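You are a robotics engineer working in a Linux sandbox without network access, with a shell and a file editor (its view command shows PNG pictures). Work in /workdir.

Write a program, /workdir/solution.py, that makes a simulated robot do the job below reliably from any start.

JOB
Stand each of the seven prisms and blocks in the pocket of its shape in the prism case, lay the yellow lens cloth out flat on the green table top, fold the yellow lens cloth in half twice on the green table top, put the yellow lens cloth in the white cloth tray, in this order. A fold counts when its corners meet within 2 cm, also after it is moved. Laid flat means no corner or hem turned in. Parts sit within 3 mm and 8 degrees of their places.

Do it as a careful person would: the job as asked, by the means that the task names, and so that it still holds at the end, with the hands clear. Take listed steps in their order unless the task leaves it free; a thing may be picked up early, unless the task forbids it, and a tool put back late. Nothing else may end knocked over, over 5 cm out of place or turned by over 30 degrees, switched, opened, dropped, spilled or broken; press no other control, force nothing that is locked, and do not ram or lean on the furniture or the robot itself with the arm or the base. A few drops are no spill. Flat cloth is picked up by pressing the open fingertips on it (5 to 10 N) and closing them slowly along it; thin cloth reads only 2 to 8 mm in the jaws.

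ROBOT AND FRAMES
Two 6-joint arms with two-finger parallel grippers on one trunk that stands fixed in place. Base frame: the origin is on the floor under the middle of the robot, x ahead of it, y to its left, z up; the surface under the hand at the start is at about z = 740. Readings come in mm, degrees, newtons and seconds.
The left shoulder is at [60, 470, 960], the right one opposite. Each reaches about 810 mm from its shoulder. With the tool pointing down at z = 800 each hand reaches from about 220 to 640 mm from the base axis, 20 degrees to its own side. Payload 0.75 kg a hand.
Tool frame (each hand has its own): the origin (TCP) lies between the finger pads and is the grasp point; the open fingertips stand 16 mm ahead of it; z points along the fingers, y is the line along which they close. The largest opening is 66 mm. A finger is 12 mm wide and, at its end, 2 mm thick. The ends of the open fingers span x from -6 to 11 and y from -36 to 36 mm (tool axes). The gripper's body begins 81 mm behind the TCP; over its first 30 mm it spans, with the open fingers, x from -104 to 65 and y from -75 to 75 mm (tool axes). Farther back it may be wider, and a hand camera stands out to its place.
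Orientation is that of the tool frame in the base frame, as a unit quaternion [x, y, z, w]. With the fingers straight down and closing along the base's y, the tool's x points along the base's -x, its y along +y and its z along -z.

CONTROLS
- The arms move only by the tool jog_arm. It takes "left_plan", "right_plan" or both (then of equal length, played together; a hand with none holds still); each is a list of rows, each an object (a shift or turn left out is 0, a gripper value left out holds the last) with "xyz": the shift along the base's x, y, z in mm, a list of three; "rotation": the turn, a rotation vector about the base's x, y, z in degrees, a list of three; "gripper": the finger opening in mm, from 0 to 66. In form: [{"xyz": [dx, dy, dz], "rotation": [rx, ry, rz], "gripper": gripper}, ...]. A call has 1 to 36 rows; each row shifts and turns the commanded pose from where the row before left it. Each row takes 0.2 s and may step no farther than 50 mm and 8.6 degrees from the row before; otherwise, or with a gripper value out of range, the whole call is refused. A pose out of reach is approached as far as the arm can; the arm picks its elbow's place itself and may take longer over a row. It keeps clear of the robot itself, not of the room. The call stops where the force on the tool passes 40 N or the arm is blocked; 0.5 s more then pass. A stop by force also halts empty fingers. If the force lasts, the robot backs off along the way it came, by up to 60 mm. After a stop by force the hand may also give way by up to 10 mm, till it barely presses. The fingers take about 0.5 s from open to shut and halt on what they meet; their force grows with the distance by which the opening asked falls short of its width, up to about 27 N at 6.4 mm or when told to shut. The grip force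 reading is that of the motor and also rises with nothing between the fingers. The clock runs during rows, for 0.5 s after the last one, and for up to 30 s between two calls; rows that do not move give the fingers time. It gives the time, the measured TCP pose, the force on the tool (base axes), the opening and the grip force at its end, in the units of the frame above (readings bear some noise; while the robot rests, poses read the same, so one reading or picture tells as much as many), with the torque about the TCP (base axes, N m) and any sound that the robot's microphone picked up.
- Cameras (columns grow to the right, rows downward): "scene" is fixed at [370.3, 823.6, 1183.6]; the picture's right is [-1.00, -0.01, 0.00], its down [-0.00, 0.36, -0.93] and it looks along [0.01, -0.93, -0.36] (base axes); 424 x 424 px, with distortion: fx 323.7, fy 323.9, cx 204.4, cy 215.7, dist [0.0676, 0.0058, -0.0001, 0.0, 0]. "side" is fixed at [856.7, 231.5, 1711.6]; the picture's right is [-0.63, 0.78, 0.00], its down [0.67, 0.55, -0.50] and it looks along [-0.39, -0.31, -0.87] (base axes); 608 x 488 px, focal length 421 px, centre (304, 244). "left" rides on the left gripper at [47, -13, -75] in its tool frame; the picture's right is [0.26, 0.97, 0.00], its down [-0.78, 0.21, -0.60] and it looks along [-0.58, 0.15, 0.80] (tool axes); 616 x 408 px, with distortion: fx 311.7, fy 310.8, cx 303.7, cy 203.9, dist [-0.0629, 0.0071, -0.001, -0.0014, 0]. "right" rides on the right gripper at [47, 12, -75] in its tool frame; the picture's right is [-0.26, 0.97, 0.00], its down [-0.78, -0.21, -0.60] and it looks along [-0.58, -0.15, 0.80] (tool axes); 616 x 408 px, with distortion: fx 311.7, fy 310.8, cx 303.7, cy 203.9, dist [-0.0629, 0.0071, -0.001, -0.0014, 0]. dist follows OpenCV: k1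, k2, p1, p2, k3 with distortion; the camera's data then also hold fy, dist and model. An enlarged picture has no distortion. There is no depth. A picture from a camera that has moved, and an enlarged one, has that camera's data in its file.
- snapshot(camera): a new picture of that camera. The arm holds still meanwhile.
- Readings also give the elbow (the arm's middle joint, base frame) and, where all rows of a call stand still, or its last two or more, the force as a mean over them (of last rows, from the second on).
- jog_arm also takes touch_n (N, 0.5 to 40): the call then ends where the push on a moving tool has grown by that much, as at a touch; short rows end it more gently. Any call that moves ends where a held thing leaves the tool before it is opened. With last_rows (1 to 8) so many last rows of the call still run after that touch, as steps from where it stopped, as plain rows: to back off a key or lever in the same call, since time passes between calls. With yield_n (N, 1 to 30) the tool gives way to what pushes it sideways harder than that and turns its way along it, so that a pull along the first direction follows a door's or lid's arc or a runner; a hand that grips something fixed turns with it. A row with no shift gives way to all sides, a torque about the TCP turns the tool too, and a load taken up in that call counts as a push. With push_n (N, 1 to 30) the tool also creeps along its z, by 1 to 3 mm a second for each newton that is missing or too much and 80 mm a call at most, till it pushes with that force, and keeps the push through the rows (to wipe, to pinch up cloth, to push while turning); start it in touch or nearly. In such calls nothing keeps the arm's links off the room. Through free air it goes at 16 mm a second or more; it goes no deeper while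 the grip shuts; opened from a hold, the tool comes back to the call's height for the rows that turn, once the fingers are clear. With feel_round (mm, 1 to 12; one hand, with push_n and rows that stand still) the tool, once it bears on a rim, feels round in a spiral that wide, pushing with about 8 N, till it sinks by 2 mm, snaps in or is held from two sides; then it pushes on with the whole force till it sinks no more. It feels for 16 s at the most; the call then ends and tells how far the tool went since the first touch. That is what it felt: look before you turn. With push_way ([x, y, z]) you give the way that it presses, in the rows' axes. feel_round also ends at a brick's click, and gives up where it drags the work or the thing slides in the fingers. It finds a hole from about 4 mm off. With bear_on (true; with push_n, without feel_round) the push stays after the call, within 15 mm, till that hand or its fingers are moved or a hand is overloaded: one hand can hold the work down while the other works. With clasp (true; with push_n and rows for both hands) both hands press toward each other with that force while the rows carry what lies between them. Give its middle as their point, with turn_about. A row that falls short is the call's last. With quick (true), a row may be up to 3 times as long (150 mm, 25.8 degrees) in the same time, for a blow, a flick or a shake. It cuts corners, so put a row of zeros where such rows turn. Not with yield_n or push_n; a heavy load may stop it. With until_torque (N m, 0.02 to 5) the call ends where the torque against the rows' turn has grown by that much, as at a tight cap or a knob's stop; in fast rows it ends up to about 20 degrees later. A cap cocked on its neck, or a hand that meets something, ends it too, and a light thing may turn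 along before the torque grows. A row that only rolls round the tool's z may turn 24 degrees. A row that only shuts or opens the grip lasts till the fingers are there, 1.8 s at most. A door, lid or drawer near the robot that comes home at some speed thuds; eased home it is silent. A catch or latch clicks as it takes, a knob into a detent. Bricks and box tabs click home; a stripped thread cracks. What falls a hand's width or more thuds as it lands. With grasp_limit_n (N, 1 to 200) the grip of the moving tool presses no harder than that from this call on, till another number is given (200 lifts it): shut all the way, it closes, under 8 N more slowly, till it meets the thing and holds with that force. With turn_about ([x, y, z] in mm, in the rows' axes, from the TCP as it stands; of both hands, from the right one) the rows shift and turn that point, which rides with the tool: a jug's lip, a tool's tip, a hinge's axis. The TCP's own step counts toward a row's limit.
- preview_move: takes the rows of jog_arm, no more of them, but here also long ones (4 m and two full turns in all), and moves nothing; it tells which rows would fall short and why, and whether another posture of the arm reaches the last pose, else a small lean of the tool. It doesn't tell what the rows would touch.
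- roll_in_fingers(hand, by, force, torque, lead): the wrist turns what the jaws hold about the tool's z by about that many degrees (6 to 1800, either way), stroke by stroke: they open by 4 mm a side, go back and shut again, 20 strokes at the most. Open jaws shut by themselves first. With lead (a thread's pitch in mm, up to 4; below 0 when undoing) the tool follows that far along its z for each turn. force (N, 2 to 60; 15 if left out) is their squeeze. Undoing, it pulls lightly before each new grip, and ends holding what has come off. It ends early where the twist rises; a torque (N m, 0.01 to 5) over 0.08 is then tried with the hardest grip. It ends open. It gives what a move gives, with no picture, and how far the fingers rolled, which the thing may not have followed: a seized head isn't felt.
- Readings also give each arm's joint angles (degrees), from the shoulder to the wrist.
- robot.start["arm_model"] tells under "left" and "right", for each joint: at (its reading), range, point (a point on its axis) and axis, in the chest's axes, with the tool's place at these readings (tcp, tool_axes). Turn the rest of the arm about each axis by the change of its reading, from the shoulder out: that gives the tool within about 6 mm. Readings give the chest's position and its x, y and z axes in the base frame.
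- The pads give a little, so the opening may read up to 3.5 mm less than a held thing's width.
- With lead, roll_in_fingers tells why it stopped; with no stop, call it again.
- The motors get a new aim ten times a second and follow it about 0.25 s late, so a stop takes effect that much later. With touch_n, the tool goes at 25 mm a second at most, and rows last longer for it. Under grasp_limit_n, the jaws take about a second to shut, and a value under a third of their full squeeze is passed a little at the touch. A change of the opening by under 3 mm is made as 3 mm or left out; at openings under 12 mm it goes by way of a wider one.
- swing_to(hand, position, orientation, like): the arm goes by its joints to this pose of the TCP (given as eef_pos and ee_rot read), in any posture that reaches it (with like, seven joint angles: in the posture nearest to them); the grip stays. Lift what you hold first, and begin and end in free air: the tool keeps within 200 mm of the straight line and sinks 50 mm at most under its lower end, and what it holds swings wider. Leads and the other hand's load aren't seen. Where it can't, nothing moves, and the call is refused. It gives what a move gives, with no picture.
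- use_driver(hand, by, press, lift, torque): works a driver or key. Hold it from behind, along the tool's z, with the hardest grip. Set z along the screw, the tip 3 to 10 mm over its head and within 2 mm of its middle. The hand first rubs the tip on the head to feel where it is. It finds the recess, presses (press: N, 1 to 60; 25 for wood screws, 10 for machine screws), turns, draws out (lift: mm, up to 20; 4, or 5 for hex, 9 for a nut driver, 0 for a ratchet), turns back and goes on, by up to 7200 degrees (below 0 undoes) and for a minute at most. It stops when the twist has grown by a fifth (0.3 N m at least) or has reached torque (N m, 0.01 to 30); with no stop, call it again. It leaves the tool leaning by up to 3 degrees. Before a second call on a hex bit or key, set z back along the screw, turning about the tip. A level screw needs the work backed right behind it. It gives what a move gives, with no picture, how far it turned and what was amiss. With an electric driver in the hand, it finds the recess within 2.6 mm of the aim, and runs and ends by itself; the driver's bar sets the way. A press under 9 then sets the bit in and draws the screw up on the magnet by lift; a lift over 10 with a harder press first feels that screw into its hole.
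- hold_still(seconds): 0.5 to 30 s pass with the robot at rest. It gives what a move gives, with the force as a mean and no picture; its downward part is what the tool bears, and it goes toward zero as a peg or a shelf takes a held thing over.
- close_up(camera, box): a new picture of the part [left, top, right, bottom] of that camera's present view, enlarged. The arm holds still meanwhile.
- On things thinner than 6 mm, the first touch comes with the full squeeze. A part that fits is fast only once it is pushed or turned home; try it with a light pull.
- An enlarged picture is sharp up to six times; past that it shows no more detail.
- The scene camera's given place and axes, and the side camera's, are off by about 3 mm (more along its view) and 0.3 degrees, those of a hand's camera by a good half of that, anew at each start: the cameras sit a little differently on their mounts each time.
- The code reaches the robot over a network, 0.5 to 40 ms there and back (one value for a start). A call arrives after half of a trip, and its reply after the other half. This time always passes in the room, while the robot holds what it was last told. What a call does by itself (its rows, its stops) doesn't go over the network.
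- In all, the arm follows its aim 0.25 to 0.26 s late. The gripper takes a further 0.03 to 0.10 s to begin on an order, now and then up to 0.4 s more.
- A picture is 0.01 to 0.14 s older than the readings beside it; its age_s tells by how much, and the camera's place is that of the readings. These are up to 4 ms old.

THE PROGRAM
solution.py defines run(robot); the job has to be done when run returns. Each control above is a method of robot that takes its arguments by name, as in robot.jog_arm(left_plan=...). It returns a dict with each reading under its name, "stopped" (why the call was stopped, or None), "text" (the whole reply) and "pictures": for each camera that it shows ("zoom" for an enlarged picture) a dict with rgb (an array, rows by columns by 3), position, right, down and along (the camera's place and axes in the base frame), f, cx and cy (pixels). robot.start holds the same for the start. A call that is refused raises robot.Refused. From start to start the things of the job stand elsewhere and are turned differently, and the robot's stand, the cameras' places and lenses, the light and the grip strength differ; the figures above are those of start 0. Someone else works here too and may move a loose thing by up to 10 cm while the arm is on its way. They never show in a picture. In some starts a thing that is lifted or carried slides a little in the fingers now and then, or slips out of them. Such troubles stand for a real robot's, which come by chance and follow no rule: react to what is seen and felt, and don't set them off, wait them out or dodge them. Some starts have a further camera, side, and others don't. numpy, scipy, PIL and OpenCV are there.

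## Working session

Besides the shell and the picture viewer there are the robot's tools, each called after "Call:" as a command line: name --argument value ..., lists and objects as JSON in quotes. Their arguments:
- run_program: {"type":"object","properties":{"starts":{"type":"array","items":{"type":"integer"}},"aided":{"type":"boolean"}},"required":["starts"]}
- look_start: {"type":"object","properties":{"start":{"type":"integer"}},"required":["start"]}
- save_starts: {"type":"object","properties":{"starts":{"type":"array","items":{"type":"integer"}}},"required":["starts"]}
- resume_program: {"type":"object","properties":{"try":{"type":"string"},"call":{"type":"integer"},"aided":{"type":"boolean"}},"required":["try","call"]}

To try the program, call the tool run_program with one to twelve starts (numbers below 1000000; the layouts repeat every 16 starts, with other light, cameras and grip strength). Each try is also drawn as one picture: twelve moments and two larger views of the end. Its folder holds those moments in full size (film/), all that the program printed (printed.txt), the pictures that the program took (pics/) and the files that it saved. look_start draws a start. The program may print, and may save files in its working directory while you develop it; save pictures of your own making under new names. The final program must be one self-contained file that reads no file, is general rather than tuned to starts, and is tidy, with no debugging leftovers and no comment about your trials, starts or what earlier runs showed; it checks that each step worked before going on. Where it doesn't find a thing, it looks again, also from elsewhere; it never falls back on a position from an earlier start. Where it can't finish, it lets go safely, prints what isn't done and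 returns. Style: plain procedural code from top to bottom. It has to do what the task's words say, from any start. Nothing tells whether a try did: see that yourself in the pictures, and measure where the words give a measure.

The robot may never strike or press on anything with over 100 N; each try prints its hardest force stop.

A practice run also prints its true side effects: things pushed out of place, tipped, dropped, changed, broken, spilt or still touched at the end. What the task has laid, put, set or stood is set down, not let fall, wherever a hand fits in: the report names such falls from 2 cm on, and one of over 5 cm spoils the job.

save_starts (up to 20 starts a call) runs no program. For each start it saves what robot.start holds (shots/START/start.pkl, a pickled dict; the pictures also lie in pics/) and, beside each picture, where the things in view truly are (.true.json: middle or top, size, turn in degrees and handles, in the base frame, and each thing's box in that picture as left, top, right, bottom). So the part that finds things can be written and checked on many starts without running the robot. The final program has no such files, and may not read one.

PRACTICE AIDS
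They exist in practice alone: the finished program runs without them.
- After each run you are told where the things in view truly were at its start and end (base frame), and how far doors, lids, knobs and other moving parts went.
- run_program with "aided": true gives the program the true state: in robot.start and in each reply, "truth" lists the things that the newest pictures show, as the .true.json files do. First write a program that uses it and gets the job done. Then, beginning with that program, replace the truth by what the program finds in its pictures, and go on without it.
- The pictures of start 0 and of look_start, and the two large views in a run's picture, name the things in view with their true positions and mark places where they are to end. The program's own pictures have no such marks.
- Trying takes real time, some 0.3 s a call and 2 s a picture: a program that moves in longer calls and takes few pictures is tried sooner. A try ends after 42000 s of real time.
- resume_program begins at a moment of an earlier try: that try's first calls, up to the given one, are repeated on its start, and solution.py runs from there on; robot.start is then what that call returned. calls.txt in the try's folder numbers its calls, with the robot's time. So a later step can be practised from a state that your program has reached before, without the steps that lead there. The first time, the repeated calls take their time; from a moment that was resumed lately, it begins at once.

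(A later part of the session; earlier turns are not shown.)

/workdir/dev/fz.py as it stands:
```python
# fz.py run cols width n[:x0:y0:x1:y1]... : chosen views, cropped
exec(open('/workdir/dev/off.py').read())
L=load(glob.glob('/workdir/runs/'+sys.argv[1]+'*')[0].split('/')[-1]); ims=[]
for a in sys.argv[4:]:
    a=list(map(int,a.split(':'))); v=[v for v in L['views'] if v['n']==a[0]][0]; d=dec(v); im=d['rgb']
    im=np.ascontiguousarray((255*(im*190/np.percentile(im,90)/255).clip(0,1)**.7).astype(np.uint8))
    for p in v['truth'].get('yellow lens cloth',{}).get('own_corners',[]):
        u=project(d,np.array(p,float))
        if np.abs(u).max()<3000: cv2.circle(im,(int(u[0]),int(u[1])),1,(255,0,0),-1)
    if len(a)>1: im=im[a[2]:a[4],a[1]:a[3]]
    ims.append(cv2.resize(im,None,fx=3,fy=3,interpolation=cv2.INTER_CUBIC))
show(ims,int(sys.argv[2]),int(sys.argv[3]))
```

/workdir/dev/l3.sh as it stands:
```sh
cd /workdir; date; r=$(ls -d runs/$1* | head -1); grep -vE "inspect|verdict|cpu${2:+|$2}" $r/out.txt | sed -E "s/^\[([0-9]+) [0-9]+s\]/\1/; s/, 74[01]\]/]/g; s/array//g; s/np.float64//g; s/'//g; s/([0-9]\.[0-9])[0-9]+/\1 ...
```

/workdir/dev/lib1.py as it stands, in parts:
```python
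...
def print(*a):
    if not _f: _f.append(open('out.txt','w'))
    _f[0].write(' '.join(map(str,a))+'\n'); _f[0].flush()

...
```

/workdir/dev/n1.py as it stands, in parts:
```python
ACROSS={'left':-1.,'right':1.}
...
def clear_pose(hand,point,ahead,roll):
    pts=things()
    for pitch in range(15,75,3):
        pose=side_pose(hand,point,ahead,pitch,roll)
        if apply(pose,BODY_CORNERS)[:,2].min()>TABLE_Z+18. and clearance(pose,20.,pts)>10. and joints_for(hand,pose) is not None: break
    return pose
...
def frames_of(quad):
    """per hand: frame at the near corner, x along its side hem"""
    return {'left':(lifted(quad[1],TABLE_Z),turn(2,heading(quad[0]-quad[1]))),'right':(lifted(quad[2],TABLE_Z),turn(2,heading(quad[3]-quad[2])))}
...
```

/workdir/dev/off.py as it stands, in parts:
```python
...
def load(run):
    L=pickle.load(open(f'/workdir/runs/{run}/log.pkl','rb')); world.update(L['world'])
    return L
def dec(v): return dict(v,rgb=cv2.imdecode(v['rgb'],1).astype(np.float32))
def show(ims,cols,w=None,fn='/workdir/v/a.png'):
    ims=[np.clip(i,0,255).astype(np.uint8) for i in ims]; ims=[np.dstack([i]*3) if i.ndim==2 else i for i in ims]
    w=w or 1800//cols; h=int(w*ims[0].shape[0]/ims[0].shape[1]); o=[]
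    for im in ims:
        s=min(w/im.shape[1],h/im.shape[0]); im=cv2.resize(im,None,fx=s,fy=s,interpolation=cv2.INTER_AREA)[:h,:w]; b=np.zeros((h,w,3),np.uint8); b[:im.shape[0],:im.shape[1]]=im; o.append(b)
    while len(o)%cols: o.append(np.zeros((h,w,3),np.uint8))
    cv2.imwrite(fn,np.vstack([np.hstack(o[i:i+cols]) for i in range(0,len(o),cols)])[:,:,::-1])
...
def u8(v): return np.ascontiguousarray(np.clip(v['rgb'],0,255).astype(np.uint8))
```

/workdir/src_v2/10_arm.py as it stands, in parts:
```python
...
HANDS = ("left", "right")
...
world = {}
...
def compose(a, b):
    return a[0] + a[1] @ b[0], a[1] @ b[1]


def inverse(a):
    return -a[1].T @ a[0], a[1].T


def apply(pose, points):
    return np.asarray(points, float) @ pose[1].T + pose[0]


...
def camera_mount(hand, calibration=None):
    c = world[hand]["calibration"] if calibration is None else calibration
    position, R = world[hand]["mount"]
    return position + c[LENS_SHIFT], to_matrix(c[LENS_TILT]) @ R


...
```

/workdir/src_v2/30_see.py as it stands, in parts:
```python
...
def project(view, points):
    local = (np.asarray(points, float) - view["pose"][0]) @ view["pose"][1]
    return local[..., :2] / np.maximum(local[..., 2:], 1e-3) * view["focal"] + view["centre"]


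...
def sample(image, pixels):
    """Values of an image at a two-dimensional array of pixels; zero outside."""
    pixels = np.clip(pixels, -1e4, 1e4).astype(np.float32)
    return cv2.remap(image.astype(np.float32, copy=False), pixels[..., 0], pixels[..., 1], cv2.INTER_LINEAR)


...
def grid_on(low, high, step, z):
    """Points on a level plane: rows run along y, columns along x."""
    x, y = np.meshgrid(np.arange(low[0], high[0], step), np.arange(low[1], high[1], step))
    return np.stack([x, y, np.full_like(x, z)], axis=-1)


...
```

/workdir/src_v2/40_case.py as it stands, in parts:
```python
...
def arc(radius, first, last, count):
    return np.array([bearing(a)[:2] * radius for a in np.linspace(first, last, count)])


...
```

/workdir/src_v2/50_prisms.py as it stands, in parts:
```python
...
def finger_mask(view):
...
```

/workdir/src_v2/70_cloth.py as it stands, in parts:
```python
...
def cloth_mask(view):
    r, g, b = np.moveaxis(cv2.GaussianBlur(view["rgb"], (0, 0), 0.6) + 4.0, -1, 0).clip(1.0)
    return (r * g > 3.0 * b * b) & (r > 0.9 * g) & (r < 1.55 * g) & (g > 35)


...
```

```bash
cd /workdir && dev/l3.sh 086 | cut -c1-260; dev/l3.sh 088 | cut -c1-260
```

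```text
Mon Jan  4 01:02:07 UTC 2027
471 SEE area 0.8 [276. 276. 274. 272.] 9.5 ([[302,-259,742|284,18,743|570,45|579,-231,752]],0.9,754.0)
471 [[560.0,51.0|286.0,24.0|297.0,-260.0|581.0,-235.0]]
479 probe rucked [[327,-257|306,13|565,47|575,-235,752]] {l: ([339,9,744],39.8),r: ([347,-243],39.8)}
480 mid {left: ([ 51.6,-20.6, 0. ]),right: ([50.6,12. , 0. ])}
487 probe before [[304,-261|289,20|566,47|575,-235,752]] {l: ([339,23,771],65.8),r: ([348,-251,769],65.8)}
491 probe in [[305,-261|294,23|566,47|575,-235,752]] {l: ([343,-10,772],65.8),r: ([346,-217,769],65.5)}
496 probe shut [[305,-262,747|293,22,748|566,47|575,-235,752]] {l: ([337,2,748],1.8),r: ([348,-229,744],1.6)}
496 bite True {left: ([ 40. ,-27.0, 0. ]),right: ([40. ,25.7, 0. ])} [1.8,1.6]
496 CHECKPOINT held 496
500 probe drawn [[194,-262,785|194,-6,798|470,25|464,-255,752]] {l: ([238,-6,780],1.8),r: ([239,-239,782],1.6)}
500 goal {left: ([429.4, -1.2 ,740. ]),right: ([ 424.5,-228.4, 740. ])} -1.2
504 probe turn90 [[298,-253,852|307,10,851|468,24|463,-255,752]] {l: ([333,-5,841],1.8),r: ([332,-234,834],1.6)}
504 goal {left: ([427.5, -2.3,740. ]),right: ([ 423.4,-228.5, 740. ])} -1.0
508 probe turn135 [[375,-251,839|386,7,839|468,24|463,-255,752]] {l: ([399,-4,816],1.8),r: ([394,-231,810],1.6)}
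508 goal {left: ([427.5, -2.3,740. ]),right: ([ 423.4,-228.5, 740. ])} -1.0
514 probe turn180 [[482,-258,743|473,15,759|466,27|465,-255,751]] {l: ([427,-3,751],1.8),r: ([423,-227,751],1.6)}
518 probe opened [[484,-259,744|475,15,760|467,26|464,-254,752]] {l: ([430,-8,757],16.4),r: ([422,-223,755],16.1)}
522 probe released [[488,-259,743|475,21,750|467,26|466,-256,750]] {l: ([429,33,805],16.4),r: ([423,-261,805],16.1)}
522 turned True
525 SEE area 0.4 [128. 291. 140. 283.] 11.7 ([[488,-259,743|475,21,750|467,26|466,-256,750]],0.5,757.0)
525 RES fold1 max 286 [2/1: -8 +5 -9,3/0: -22 +3 +7]
525 CHECKPOINT strip 525
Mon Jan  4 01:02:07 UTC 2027
528 SEE area 0.4 [128. 291. 133. 292.] 12.6 ([[488,-259,743|475,21,750|467,26|466,-256,750]],0.5,757.0)
528 [[472.0,28.0|336.0,28.0|339.0,-264.0|489.0,-267.0]]
528 swivel left 24.6 (-20,15)
528 swivel right 17.3 (-20,15)
536 probe swivelled [[578,-32,743|293,-18,750|287,-26|571,-53,750]] {l: ([332,-92,748],49.9),r: ([524,-90,747],50.2)}
540 SEE area 0.4 [279. 130. 288. 141.] 13.6 ([[576,-30,743|293,-17,750|287,-25|569,-51,750]],0.5,757.0)
540 [[574.0,-24.0|285.0,-13.0|273.0,-155.0|563.0,-176.0]]
540 RES turned max 289 [2/1: -6 -8 -9,3/0: -7 -21 +7]
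540 CHECKPOINT turned 540
548 probe rucked [[575,-40,743|323,-24|312,-31|567,-62,749]] {l: ([341,-37,749],36.7),r: ([326,-139,747],34.6)}
549 mid {left: ([ 57.1,-21.8, 0. ]),right: ([52.3,19.5, 0. ])}
556 probe before [[573,-42,743|299,-19|297,-32|566,-63,749]] {l: ([329,-22,772],65.5),r: ([315,-152,770],66.0)}
560 probe in [[573,-42,743|296,-23,743|297,-29|566,-63,749]] {l: ([324,-55,772],65.8),r: ([318,-117,769],65.8)}
565 probe shut [[573,-41,743|299,-23,754|296,-28,744|566,-63,749]] {l: ([325,-43,751],8.3),r: ([318,-128,745],3.1)}
565 bite True {left: ([ 40. ,-28.7, 0. ]),right: ([40. ,30.0, 0. ])} [8.3,3.1]
565 CHECKPOINT held 565
569 probe drawn [[474,-60,743|203,-29,796|192,-44,716|465,-81,750]] {l: ([230,-37,781],8.6),r: ([219,-126,781],2.1)}
569 goal {left: ([ nan, nan,740.]),right: ([ nan, nan,740.])} nan
569 Traceback (most recent call last):
 File "solution.py",line 2695,in dev_run
 try: fn(_Rob(robot))
 ~~^^^^^^^^^^^^^
 File "solution.py",line 2910,in main
 log(turned,turn_page(q,bite,480.)); o,q=see_quadrangle(); result(fold2); checkpoint(packet)
 ~~~~~~~~~^^^^^^^^^^^^^
 File "solution.py",line 2873,in turn_page
 if not move(P,14.): return False
 ~~~~^^^^^^^
 File "solution.py",line 315,in move
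 tracks = {hand: straight_track(hand,poses) for hand,poses in goals.items()}
 ~~~~~~~~~~~~~~^^^^^^^^^^^^^
 File "solution.py",line 306,in straight_track
 ahead = joints_for(hand,blend(origin,goal,t),track[-1],margin=0.5)
 ~~~~~^^^^^^^^^^^^^^^^^
 File "solution.py",line 81,in blend
 return a[0] + t * (b[0] - a[0]),to_matrix(t * to_rotvec(b[1] @ a[1].T)) @ a[1]
 ~~~~~~~~~^^^^^^^^^^^^^^^
 File "solution.py",line 44,in to_rotvec
 return Rotation.from_matrix(R).as_rotvec(degrees=True)
 ~~~~~~~~~~~~~~~~~~~~^^^
 File "scipy/spatial/transform/_rotation.pyx",line 1159,in scipy.spatial.transform._rotation.Rotation.from_matrix
 u,s,vh = gufunc(a,signature=signature)
 ~~~~~~^^^^^^^^^^^^^^^^^^^^^^^^
 raise LinAlgError("SVD did not converge")
numpy.linalg.LinAlgError: SVD did not converge
```

```bash
cd /workdir && python3 - <<'E'
exec(open('/workdir/dev/off.py').read())
ims=[]
for r,ns in (('086_start68',(485,486,501,502)),('088_start68',(554,555,558,559))):
    L=load(r)
    print([(v['n'],v['camera'],v['tag']) for v in L['views']][:40])
    for v in L['views']:
        if v['n'] in ns:
            d=dec(v); im=d['rgb']; im=np.ascontiguousarray((255*(im*190/np.percentile(im,90)/255).clip(0,1)**.7).astype(np.uint8))
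            cv2.putText(im,'%d %s %s'%(v['n'],v['camera'],v['tag']),(3,20),0,.7,(255,0,255),2); ims.append(im)
show(ims,3,600)
E
```

```text
[(470, 'right', 'watch'), (471, 'left', 'watch'), (477, 'left', 'film:rucked'), (478, 'right', 'film:rucked'), (479, 'scene', 'film:rucked'), (485, 'left', 'film:before'), (486, 'right', 'film:before'), (487, 'scene', 'film:before'), (489, 'left', 'film:in'), (490, 'right', 'film:in'), (491, 'scene', 'film:in'), (494, 'left', 'film:shut'), (495, 'right', 'film:shut'), (496, 'scene', 'film:shut'), (498, 'left', 'film:drawn'), (499, 'right', 'film:drawn'), (500, 'scene', 'film:drawn'), (502, 'left', 'film:turn90'), (503, 'right', 'film:turn90'), (504, 'scene', 'film:turn90'), (506, 'left', 'film:turn135'), (507, 'right', 'film:turn135'), (508, 'scene', 'film:turn135'), (512, 'left', 'film:turn180'), (513, 'right', 'film:turn180'), (514, 'scene', 'film:turn180'), (516, 'left', 'film:opened'), (517, 'right', 'film:opened'), (518, 'scene', 'film:opened'), (520, 'left', 'film:released'), (521, 'right', 'film:released'), (522, 'scene', 'film:released'), (524, 'right', 'watch'), (525, 'left', 'watch')]
[(527, 'right', 'watch'), (528, 'left', 'watch'), (534, 'left', 'film:swivelled'), (535, 'right', 'film:swivelled'), (536, 'scene', 'film:swivelled'), (539, 'right', 'watch'), (540, 'left', 'watch'), (546, 'left', 'film:rucked'), (547, 'right', 'film:rucked'), (548, 'scene', 'film:rucked'), (554, 'left', 'film:before'), (555, 'right', 'film:before'), (556, 'scene', 'film:before'), (558, 'left', 'film:in'), (559, 'right', 'film:in'), (560, 'scene', 'film:in'), (563, 'left', 'film:shut'), (564, 'right', 'film:shut'), (565, 'scene', 'film:shut'), (567, 'left', 'film:drawn'), (568, 'right', 'film:drawn'), (569, 'scene', 'film:drawn')]
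```

View /workdir/v/a.png

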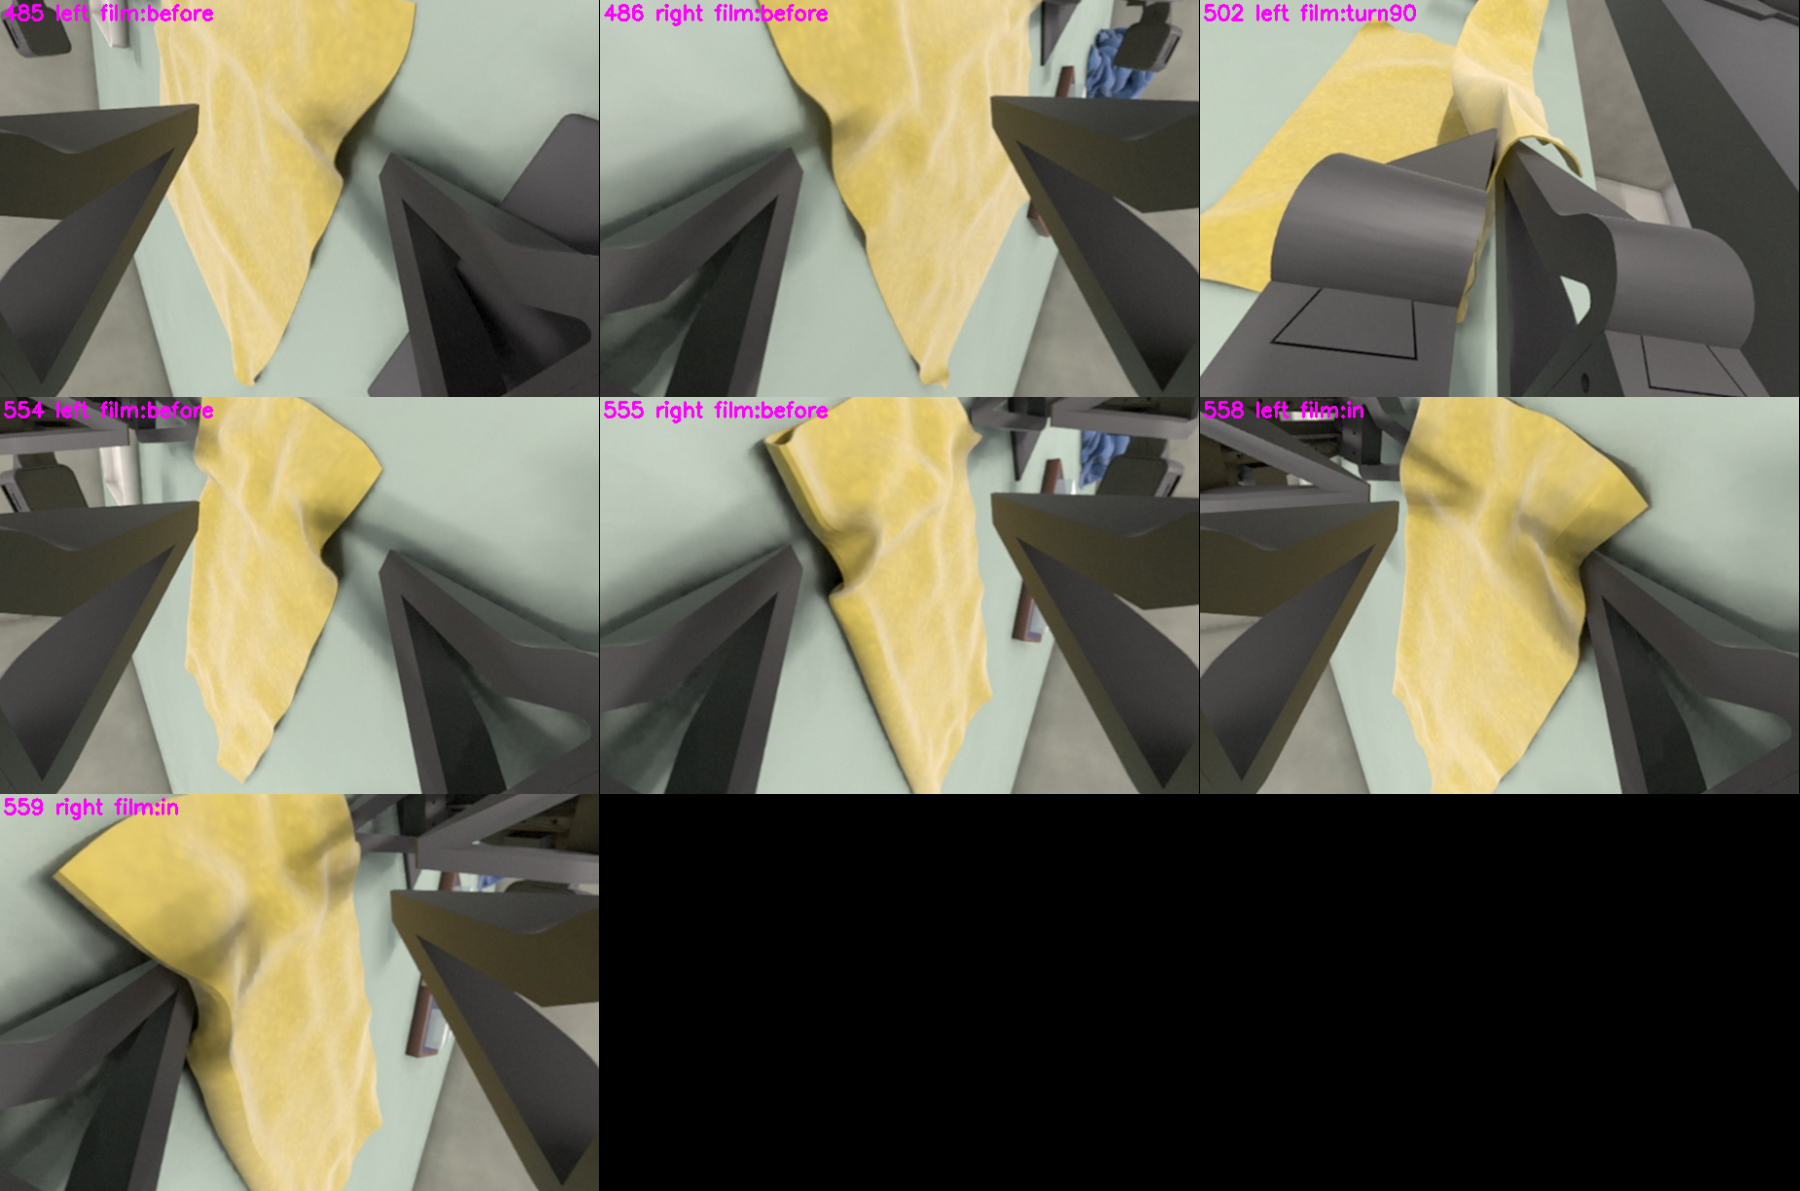

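```bash
cd /workdir && cat > dev/t_mouth.py <<'E'
exec(open('/workdir/dev/off.py').read())
exec(open('/workdir/dev/n1.py').read())
def find_mouth(view, frame, dbg=None):
    side = ACROSS[view["camera"]]
    grid = grid_on((-25, -25), (125, 45), 0.5, 1.0) * [1.0, side, 1.0]
    pixels, fingers = project(view, apply(frame, grid)), finger_mask(view)
    yellow, plain = (sample(mask, pixels) > 0.5 for mask in (cloth_mask(view) & ~fingers, ~fingers))
    first, columns = ndimage.binary_opening(yellow, np.ones((5, 1))).argmax(axis=0), np.arange(grid.shape[1])
    hem = grid[first, columns][(first > 2) & plain[first - 3, columns]] * [1.0, side, 1.0]
    hull = cv2.convexHull(np.r_[hem[:, :2], hem[[0, -1], :2] + [0.0, 99.0]].astype(np.float32))[:, 0]
    hull = hull[hull[:, 1] < 50.0]
    foot = np.interp(hem[:, 0], *hull[hull[:, 0].argsort()].T)
    eye = apply(inverse(frame), view["pose"][0]) * [1.0, side, 1.0]
    arch = eye + (hem - eye) * ((foot - eye[1]) / (hem[:, 1] - eye[1]))[:, None]
    if dbg is not None: dbg.update(hem=apply(frame,hem*[1,side,1]),arch=arch,foot=apply(frame,np.c_[hem[:,0],foot*side,hem[:,2]]))
    arch = arch[(arch[:, 0] > 12.0) & (arch[:, 0] < 72.0)]
    weight = (arch[:, 2] - 1.0 - 0.6 * (arch[:, 2].max() - 1.0)).clip(0) + 1e-9
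    return weight @ arch / weight.sum(), arch[:,2].max(), eye
Q={'086_start68':np.array([[560.0,51.0],[286.0,24.0],[297.0,-260.0],[581.0,-235.0]]),'088_start68':np.array([[574.0,-24.0],[285.0,-13.0],[273.0,-155.0],[563.0,-176.0]])}
ims=[]
for r,ns in (('086_start68',(485,486,494,495)),('088_start68',(554,555,563,564))):
    L=load(r); F=frames_of(Q[r])
    for v in L['views']:
        if v['n'] in ns:
            d=dec(v); im=u8(d)
            if 'before' in v['tag']:
                g={}; print(v['n'],v['camera'],find_mouth(d,F[v['camera']],g)); print(g['arch'][::12][:,[0,2]].round().astype(int).tolist())
                for key,c in (('hem',(255,0,0)),('foot',(0,0,255))):
                    for u in project(d,g[key]): cv2.circle(im,(int(u[0]),int(u[1])),1,c,-1)
            for p in v['truth']['yellow lens cloth']['own_corners']:
                u=project(d,np.array(p,float))
                if np.abs(u).max()<3000: cv2.circle(im,(int(u[0]),int(u[1])),3,(255,0,255),-1)
            ims.append(im)
show(ims,4,450)
E
python3 dev/t_mouth.py
```

```text
485 left (array([48.57,  2.71, 30.03]), np.float64(32.16783448093528), array([  5.77, -64.87,  91.85]))
[[4, 1], [9, 2], [16, 1], [22, 1], [27, 3], [33, 4], [37, 8], [41, 10], [46, 13], [50, 14], [55, 14], [70, 3], [77, 2], [83, 2], [89, 2], [95, 1], [101, 1], [106, 2], [113, 2], [109, 10]]
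486 right (array([40.28, -0.75, 10.84]), np.float64(11.791327950160692), array([  8.61, -62.54,  87.7 ]))
[[6, 1], [12, 1], [17, 1], [23, 1], [29, 4], [33, 8], [38, 11], [43, 11], [50, 7], [58, 3], [65, 2], [71, 2], [76, 2], [82, 3], [86, 5], [91, 6], [98, 4], [105, 3], [112, 2], [119, 2]]
554 left (array([44.77,  7.17, 18.96]), np.float64(24.188702394605727), array([ -2.52, -64.65,  91.74]))
[[8, 1], [14, 1], [20, 2], [25, 5], [29, 8], [34, 11], [37, 14], [41, 17], [45, 19], [46, 24], [67, 2], [73, 2], [80, 1], [85, 2], [91, 2], [97, 2], [103, 2], [108, 2], [112, 4], [120, 2]]
555 right (array([45.77, -4.82, 13.54]), np.float64(14.848229456557036), array([  0.05, -62.76,  88.64]))
[[3, 1], [9, 2], [15, 3], [20, 4], [26, 5], [31, 7], [36, 9], [40, 11], [44, 13], [48, 15], [63, 1], [69, 1], [75, 1], [80, 2], [86, 2], [92, 2], [97, 2], [103, 3], [110, 2], [115, 2], [122, 2]]
```

View /workdir/v/a.png

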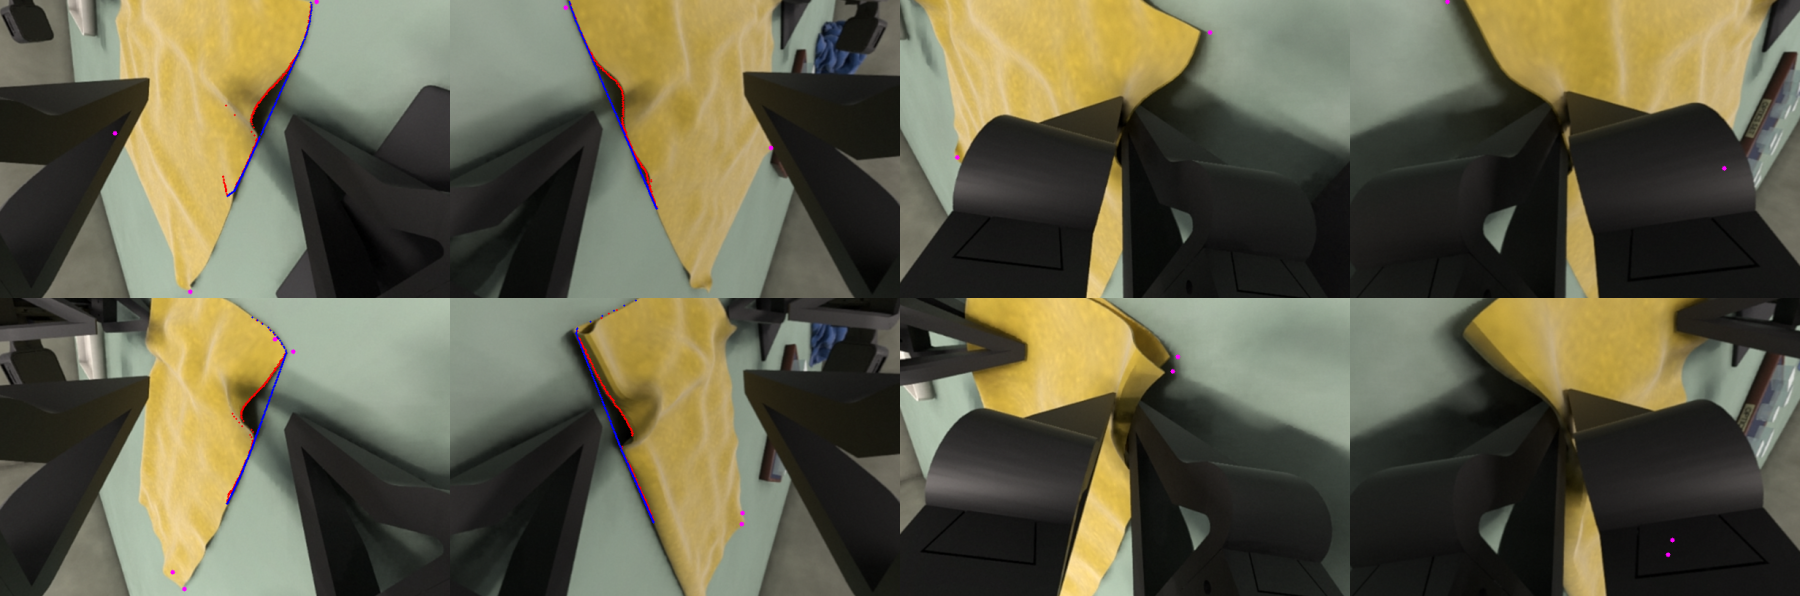

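```bash
cd /workdir && cat > dev/t_vis.py <<'E'
exec(open('/workdir/dev/off.py').read())
exec(open('/workdir/dev/n1.py').read())
L=load('086_start68')
for width in (290,145):
  for ang,roll in ((70,50),(90,60),(90,90),(105,70),(105,90),(120,80),(120,100),(135,100),(135,120),(150,120),(150,150),(165,150)):
    out=[]
    for h in HANDS:
        s=-ACROSS[h]; c=np.array([500.,-60+s*width/2,741]); first=c+[-250,-s*27,-1]; goal=c+[-40,-s*27,-1]
        pose=clear_pose(h,arc(first,goal,[ang])[0],0.,roll)
        v=dict(world['lenses'][h],pose=compose(pose,camera_mount(h)),camera=h,opening=2.,rgb=np.zeros((408,616,3)))
        ok=~finger_mask(v); t=np.arange(0,70,2.)
        side=c+np.c_[-t,0*t,0*t]; far=c+np.c_[0*t,-s*t,0*t]
        f=lambda p:(sample(ok,project(v,p)[None])>.5).mean()
        out.append('%s px %s side %.1f far %.1f pitch %d'%(h[0],project(v,c).round(),f(side),f(far),np.degrees(np.arcsin(-pose[1][2,2]))))
    print(width,ang,roll,*out)
E
python3 dev/t_vis.py | head -12; grep -n "def obstacles" -A14 src/60_handle.py; grep -n "def along_outline" -A12 src/*.py; grep -n "def share_seen" -A14 src/50_prisms.py; grep -n "def shifted" -A3 src/*.py; sed -n 60,64p src/50_prisms.py; cat src/45_calibrate.py
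```

```text
290 70 50 l px [124. 390.] side 0.0 far 0.0 pitch 14 r px [483. 391.] side 0.0 far 0.0 pitch 14
290 90 60 l px [123. 367.] side 0.0 far 0.0 pitch 14 r px [484. 368.] side 0.0 far 0.0 pitch 14
290 90 90 l px [-58. 289.] side 0.0 far 0.4 pitch 14 r px [671. 287.] side 0.0 far 0.0 pitch 14
290 105 70 l px [111. 345.] side 0.0 far 0.0 pitch 14 r px [497. 345.] side 0.0 far 0.0 pitch 14
290 105 90 l px [  3. 295.] side 0.0 far 0.0 pitch 14 r px [608. 294.] side 0.0 far 0.0 pitch 14
290 120 80 l px [111. 302.] side 0.0 far 0.0 pitch 21 r px [497. 301.] side 0.0 far 0.0 pitch 21
290 120 100 l px [ 21. 247.] side 0.0 far 0.4 pitch 21 r px [590. 244.] side 0.0 far 0.3 pitch 21
290 135 100 l px [ 79. 234.] side 0.0 far 0.5 pitch 27 r px [530. 231.] side 0.0 far 0.5 pitch 27
290 135 120 l px [  1. 168.] side 0.3 far 1.0 pitch 24 r px [613. 161.] side 0.1 far 1.0 pitch 24
290 150 120 l px [ 71. 161.] side 0.1 far 1.0 pitch 33 r px [540. 154.] side 0.0 far 1.0 pitch 33
290 150 150 l px [-0. 34.] side 0.7 far 0.7 pitch 24 r px [619.  17.] side 0.6 far 0.3 pitch 24
290 165 150 l px [89. 57.] side 0.6 far 0.9 pitch 33 r px [524.  41.] side 0.6 far 0.6 pitch 33
42:def obstacles(but):
43-    """Points on all that stands about, except for the prism `but`."""
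44-    poses = dict(world["loose"], **{name: seat(name) for name in world["seated"]})
45-    points = [apply(pose, wire_frame(name, 4.0)[0]) for name, pose in poses.items() if name != but]
46-    lid = grid_on(-CASE_HALF, CASE_HALF + 0.1, 7.0, 0.0).reshape(-1, 3)
47-    return np.concatenate(points + [apply(world["case"], lid), PLATFORM])
48-
49-
50-def across(name, angle, point):
51-    """Middle and width of a prism along a closing direction."""
52-    extent = (OUTLINES[name] - point) @ bearing(angle)[:2]
53-    return lifted(point, 0.0) + bearing(angle) * (extent.max() + extent.min()) / 2, np.ptp(extent)
54-
55-
56-def upright_holds(name):
src/40_case.py:38:def along_outline(outline, spacing, inset):
src/40_case.py-39-    """Points and tangents along the sides of a level outline, keeping off its corners."""
src/40_case.py-40-    points, tangents = [], []
src/40_case.py-41-    for a, b in zip(outline, np.roll(outline, -1, axis=0)):
src/40_case.py-42-        length = np.linalg.norm(b - a)
src/40_case.py-43-        for s in np.linspace(inset, length - inset, int(length / spacing)) if length > 9 else [length / 2]:
src/40_case.py-44-            points.append(lifted(a + (b - a) * s / length, 0.0))
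src/40_case.py-45-            tangents.append(lifted((b - a) / length, 0.0))
src/40_case.py-46-    return np.array(points), np.array(tangents)
src/40_case.py-47-
src/40_case.py-48-
src/40_case.py-49-def pocket_outline(name):
src/40_case.py-50-    return grown(OUTLINES[name], POCKET_PLAY) + POCKETS[name]
65:def share_seen(views, masks, points):
66-    """For each point: the share of the views that show it in their mask, and how many views show it at all."""
67-    votes, count = 0.0, 0.0
68-    for view, mask in zip(views, masks):
69-        pixels = project(view, points)
70-        free = ~finger_mask(view)
71-        votes, count = votes + sample(mask & free, pixels), count + sample(free, pixels)
72-    return votes / np.maximum(count, 0.5), count
73-
74-
75-def glass_spots(views, z):
76-    """Places at the height z where the views agree on a pale thing of a prism's size; the surest first."""
77-    grid = grid_on((190, -250), (850, 950), 2.0, z)
78-    share, count = share_seen(views, [table_and_glass(view)[1] for view in views], grid)
79-    labels, found = ndimage.label(ndimage.binary_opening((share > 0.62) & (count > 1.5), np.ones((4, 4))))
src/60_handle.py:38:def shifted(pose, by):
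src/60_handle.py-39-    return pose[0] + by, pose[1]
src/60_handle.py-40-
src/60_handle.py-41-
    neutral = np.abs(blue - np.median(blue[greenish])) < 0.25
    glass = neutral & (fade > 0.2) & (fade < 1.4) & ((light > 0.55) | ((fade < 0.8) & (light > 0.3)))
    return neutral & (fade <= 0.2) & (light > 0.3), glass




def sight_line(outward, tilt):
    """A direction that looks down, tilted toward a heading."""
    return bearing(outward) * np.sin(np.radians(tilt)) - UP * np.cos(np.radians(tilt))


def level(pose):
    return lifted(pose[0], FOAM_Z), turn(2, heading(pose[1][:, 0]))


def hidden_mask(view, prisms=()):
    """What the fingers, the seated prisms and some other (name, pose) prisms cover in a picture."""
    hidden = finger_mask(view).astype(np.uint8)
    for name, pose in [(name, seat(name)) for name in world["seated"]] + list(prisms):
        pixels = project(view, apply(pose, corners_of(name) * 1.04)).clip(-2e4, 2e4)
        cv2.fillConvexPoly(hidden, cv2.convexHull(pixels.astype(np.int32)), 1)
    return hidden


def sight_case(view, anew=False):
    """Fit the case in a picture, near where it was last seen or else anywhere. None if that fails."""
    fit = None if anew else track_case(view, world["case"], 10.0, hidden_mask(view))
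    if fit is None or fit[2] < 300.0:
        rough = find_case(view)
        fit = rough and track_case(view, rough, 12.0, finger_mask(view))
    return fit if fit and fit[2] > 200.0 else None


def locate_case():
    """Find the case with the fixed cameras or, failing that, with the left hand's. Tells whether it was found."""
    for camera in [c for c in ("side", "scene") if c in world["lenses"]]:
        rough = find_case(look(camera))
        if rough:
            view = look(camera, apply(rough, box_corners([0, 0, 0], CASE_HALF + 15.0)))
            fit = track_case(view, rough, 12.0, finger_mask(view))
            world["case"] = level(fit[0] if fit else rough)
            return True
    for y in (300.0, 50.0, 550.0):
        q = viewpoint("left", np.array([560.0, y, TABLE_Z]), 420.0, sight_line(0.0, 20.0))
        fit = q is not None and swing("left", q, grip=66.0) and sight_case(look("left"), anew=True)
        if fit:
            world["case"] = level(fit[0])
            return True
    return False


# Views of the case for calibration: distance, tilt, and heading and roll away from the arm's own heading.
CALIBRATION_VIEWS = [(300, 20, 0, 0), (260, 30, -70, -60), (330, 10, 0, -80), (260, 50, -20, -10),
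                     (260, 30, 70, 60), (330, 10, 0, 80), (220, 20, 0, 0), (300, 45, 40, -40), (300, 45, -40, 50)]


def calibrate_arm(hand, hands):
    """Look at the case from many sides and fit the calibration of `hands`. Tells whether enough views agree."""
    for distance, tilt, side, roll in CALIBRATION_VIEWS:
        own = [s for s in world["sightings"] if s["hand"] == hand]
        away = world["case"][0] - world[hand]["shoulder"]
        distance += 0.8 * max(0.0, np.linalg.norm(away[:2]) - 600.0)
        q = viewpoint(hand, world["case"][0], distance, sight_line(heading(away) + side, tilt), (300, 170),
                      heading(away) + roll)
        if q is None or not swing(hand, q, grip=66.0):
            continue
        view = look(hand, apply(world["case"], box_corners([0, 0, 0], CASE_HALF + 5.0)) if len(own) > 1 else None)
        fit = sight_case(view, anew=len(own) < 2)
        if fit:
            add_sighting(view, fit, len(own) > 1)
            calibrate(hands)
    return sum(s["hand"] == hand and s["misfit"] < 8.0 for s in world["sightings"]) >= 4


def add_sighting(view, fit, trusted=True):
    """Note a sighting, as that of a new stay if the case is clearly not where it was."""
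    shift, twist = gap(level(fit[0]), world["case"])
    if trusted and (shift > 12.0 or twist > 3.0):
        world["stay"] += 1
    note_sighting(view, fit)
```

```bash
cd /workdir && sed -i 's/for ang,roll in ((70,50).*/for ang,roll in ((145,130),(150,135),(155,135),(155,142),(160,140),(160,150)):/; s/for width in (290,145)/for width in (290,)/' dev/t_vis.py && python3 dev/t_vis.py && python3 dev/fz.py 086 3 560 503 506 507 512 513 521
```

```text
290 145 130 l px [ 18. 127.] side 0.3 far 1.0 pitch 27 r px [596. 118.] side 0.2 far 1.0 pitch 27
290 150 135 l px [ 27. 109.] side 0.4 far 1.0 pitch 27 r px [587.  99.] side 0.3 far 1.0 pitch 27
290 155 135 l px [ 53. 111.] side 0.5 far 1.0 pitch 30 r px [560. 100.] side 0.4 far 1.0 pitch 30
290 155 142 l px [39. 83.] side 0.5 far 1.0 pitch 27 r px [577.  70.] side 0.5 far 1.0 pitch 27
290 160 140 l px [66. 94.] side 0.5 far 1.0 pitch 30 r px [548.  82.] side 0.4 far 1.0 pitch 30
290 160 150 l px [64. 52.] side 0.7 far 0.9 pitch 30 r px [551.  35.] side 0.6 far 0.6 pitch 30
```

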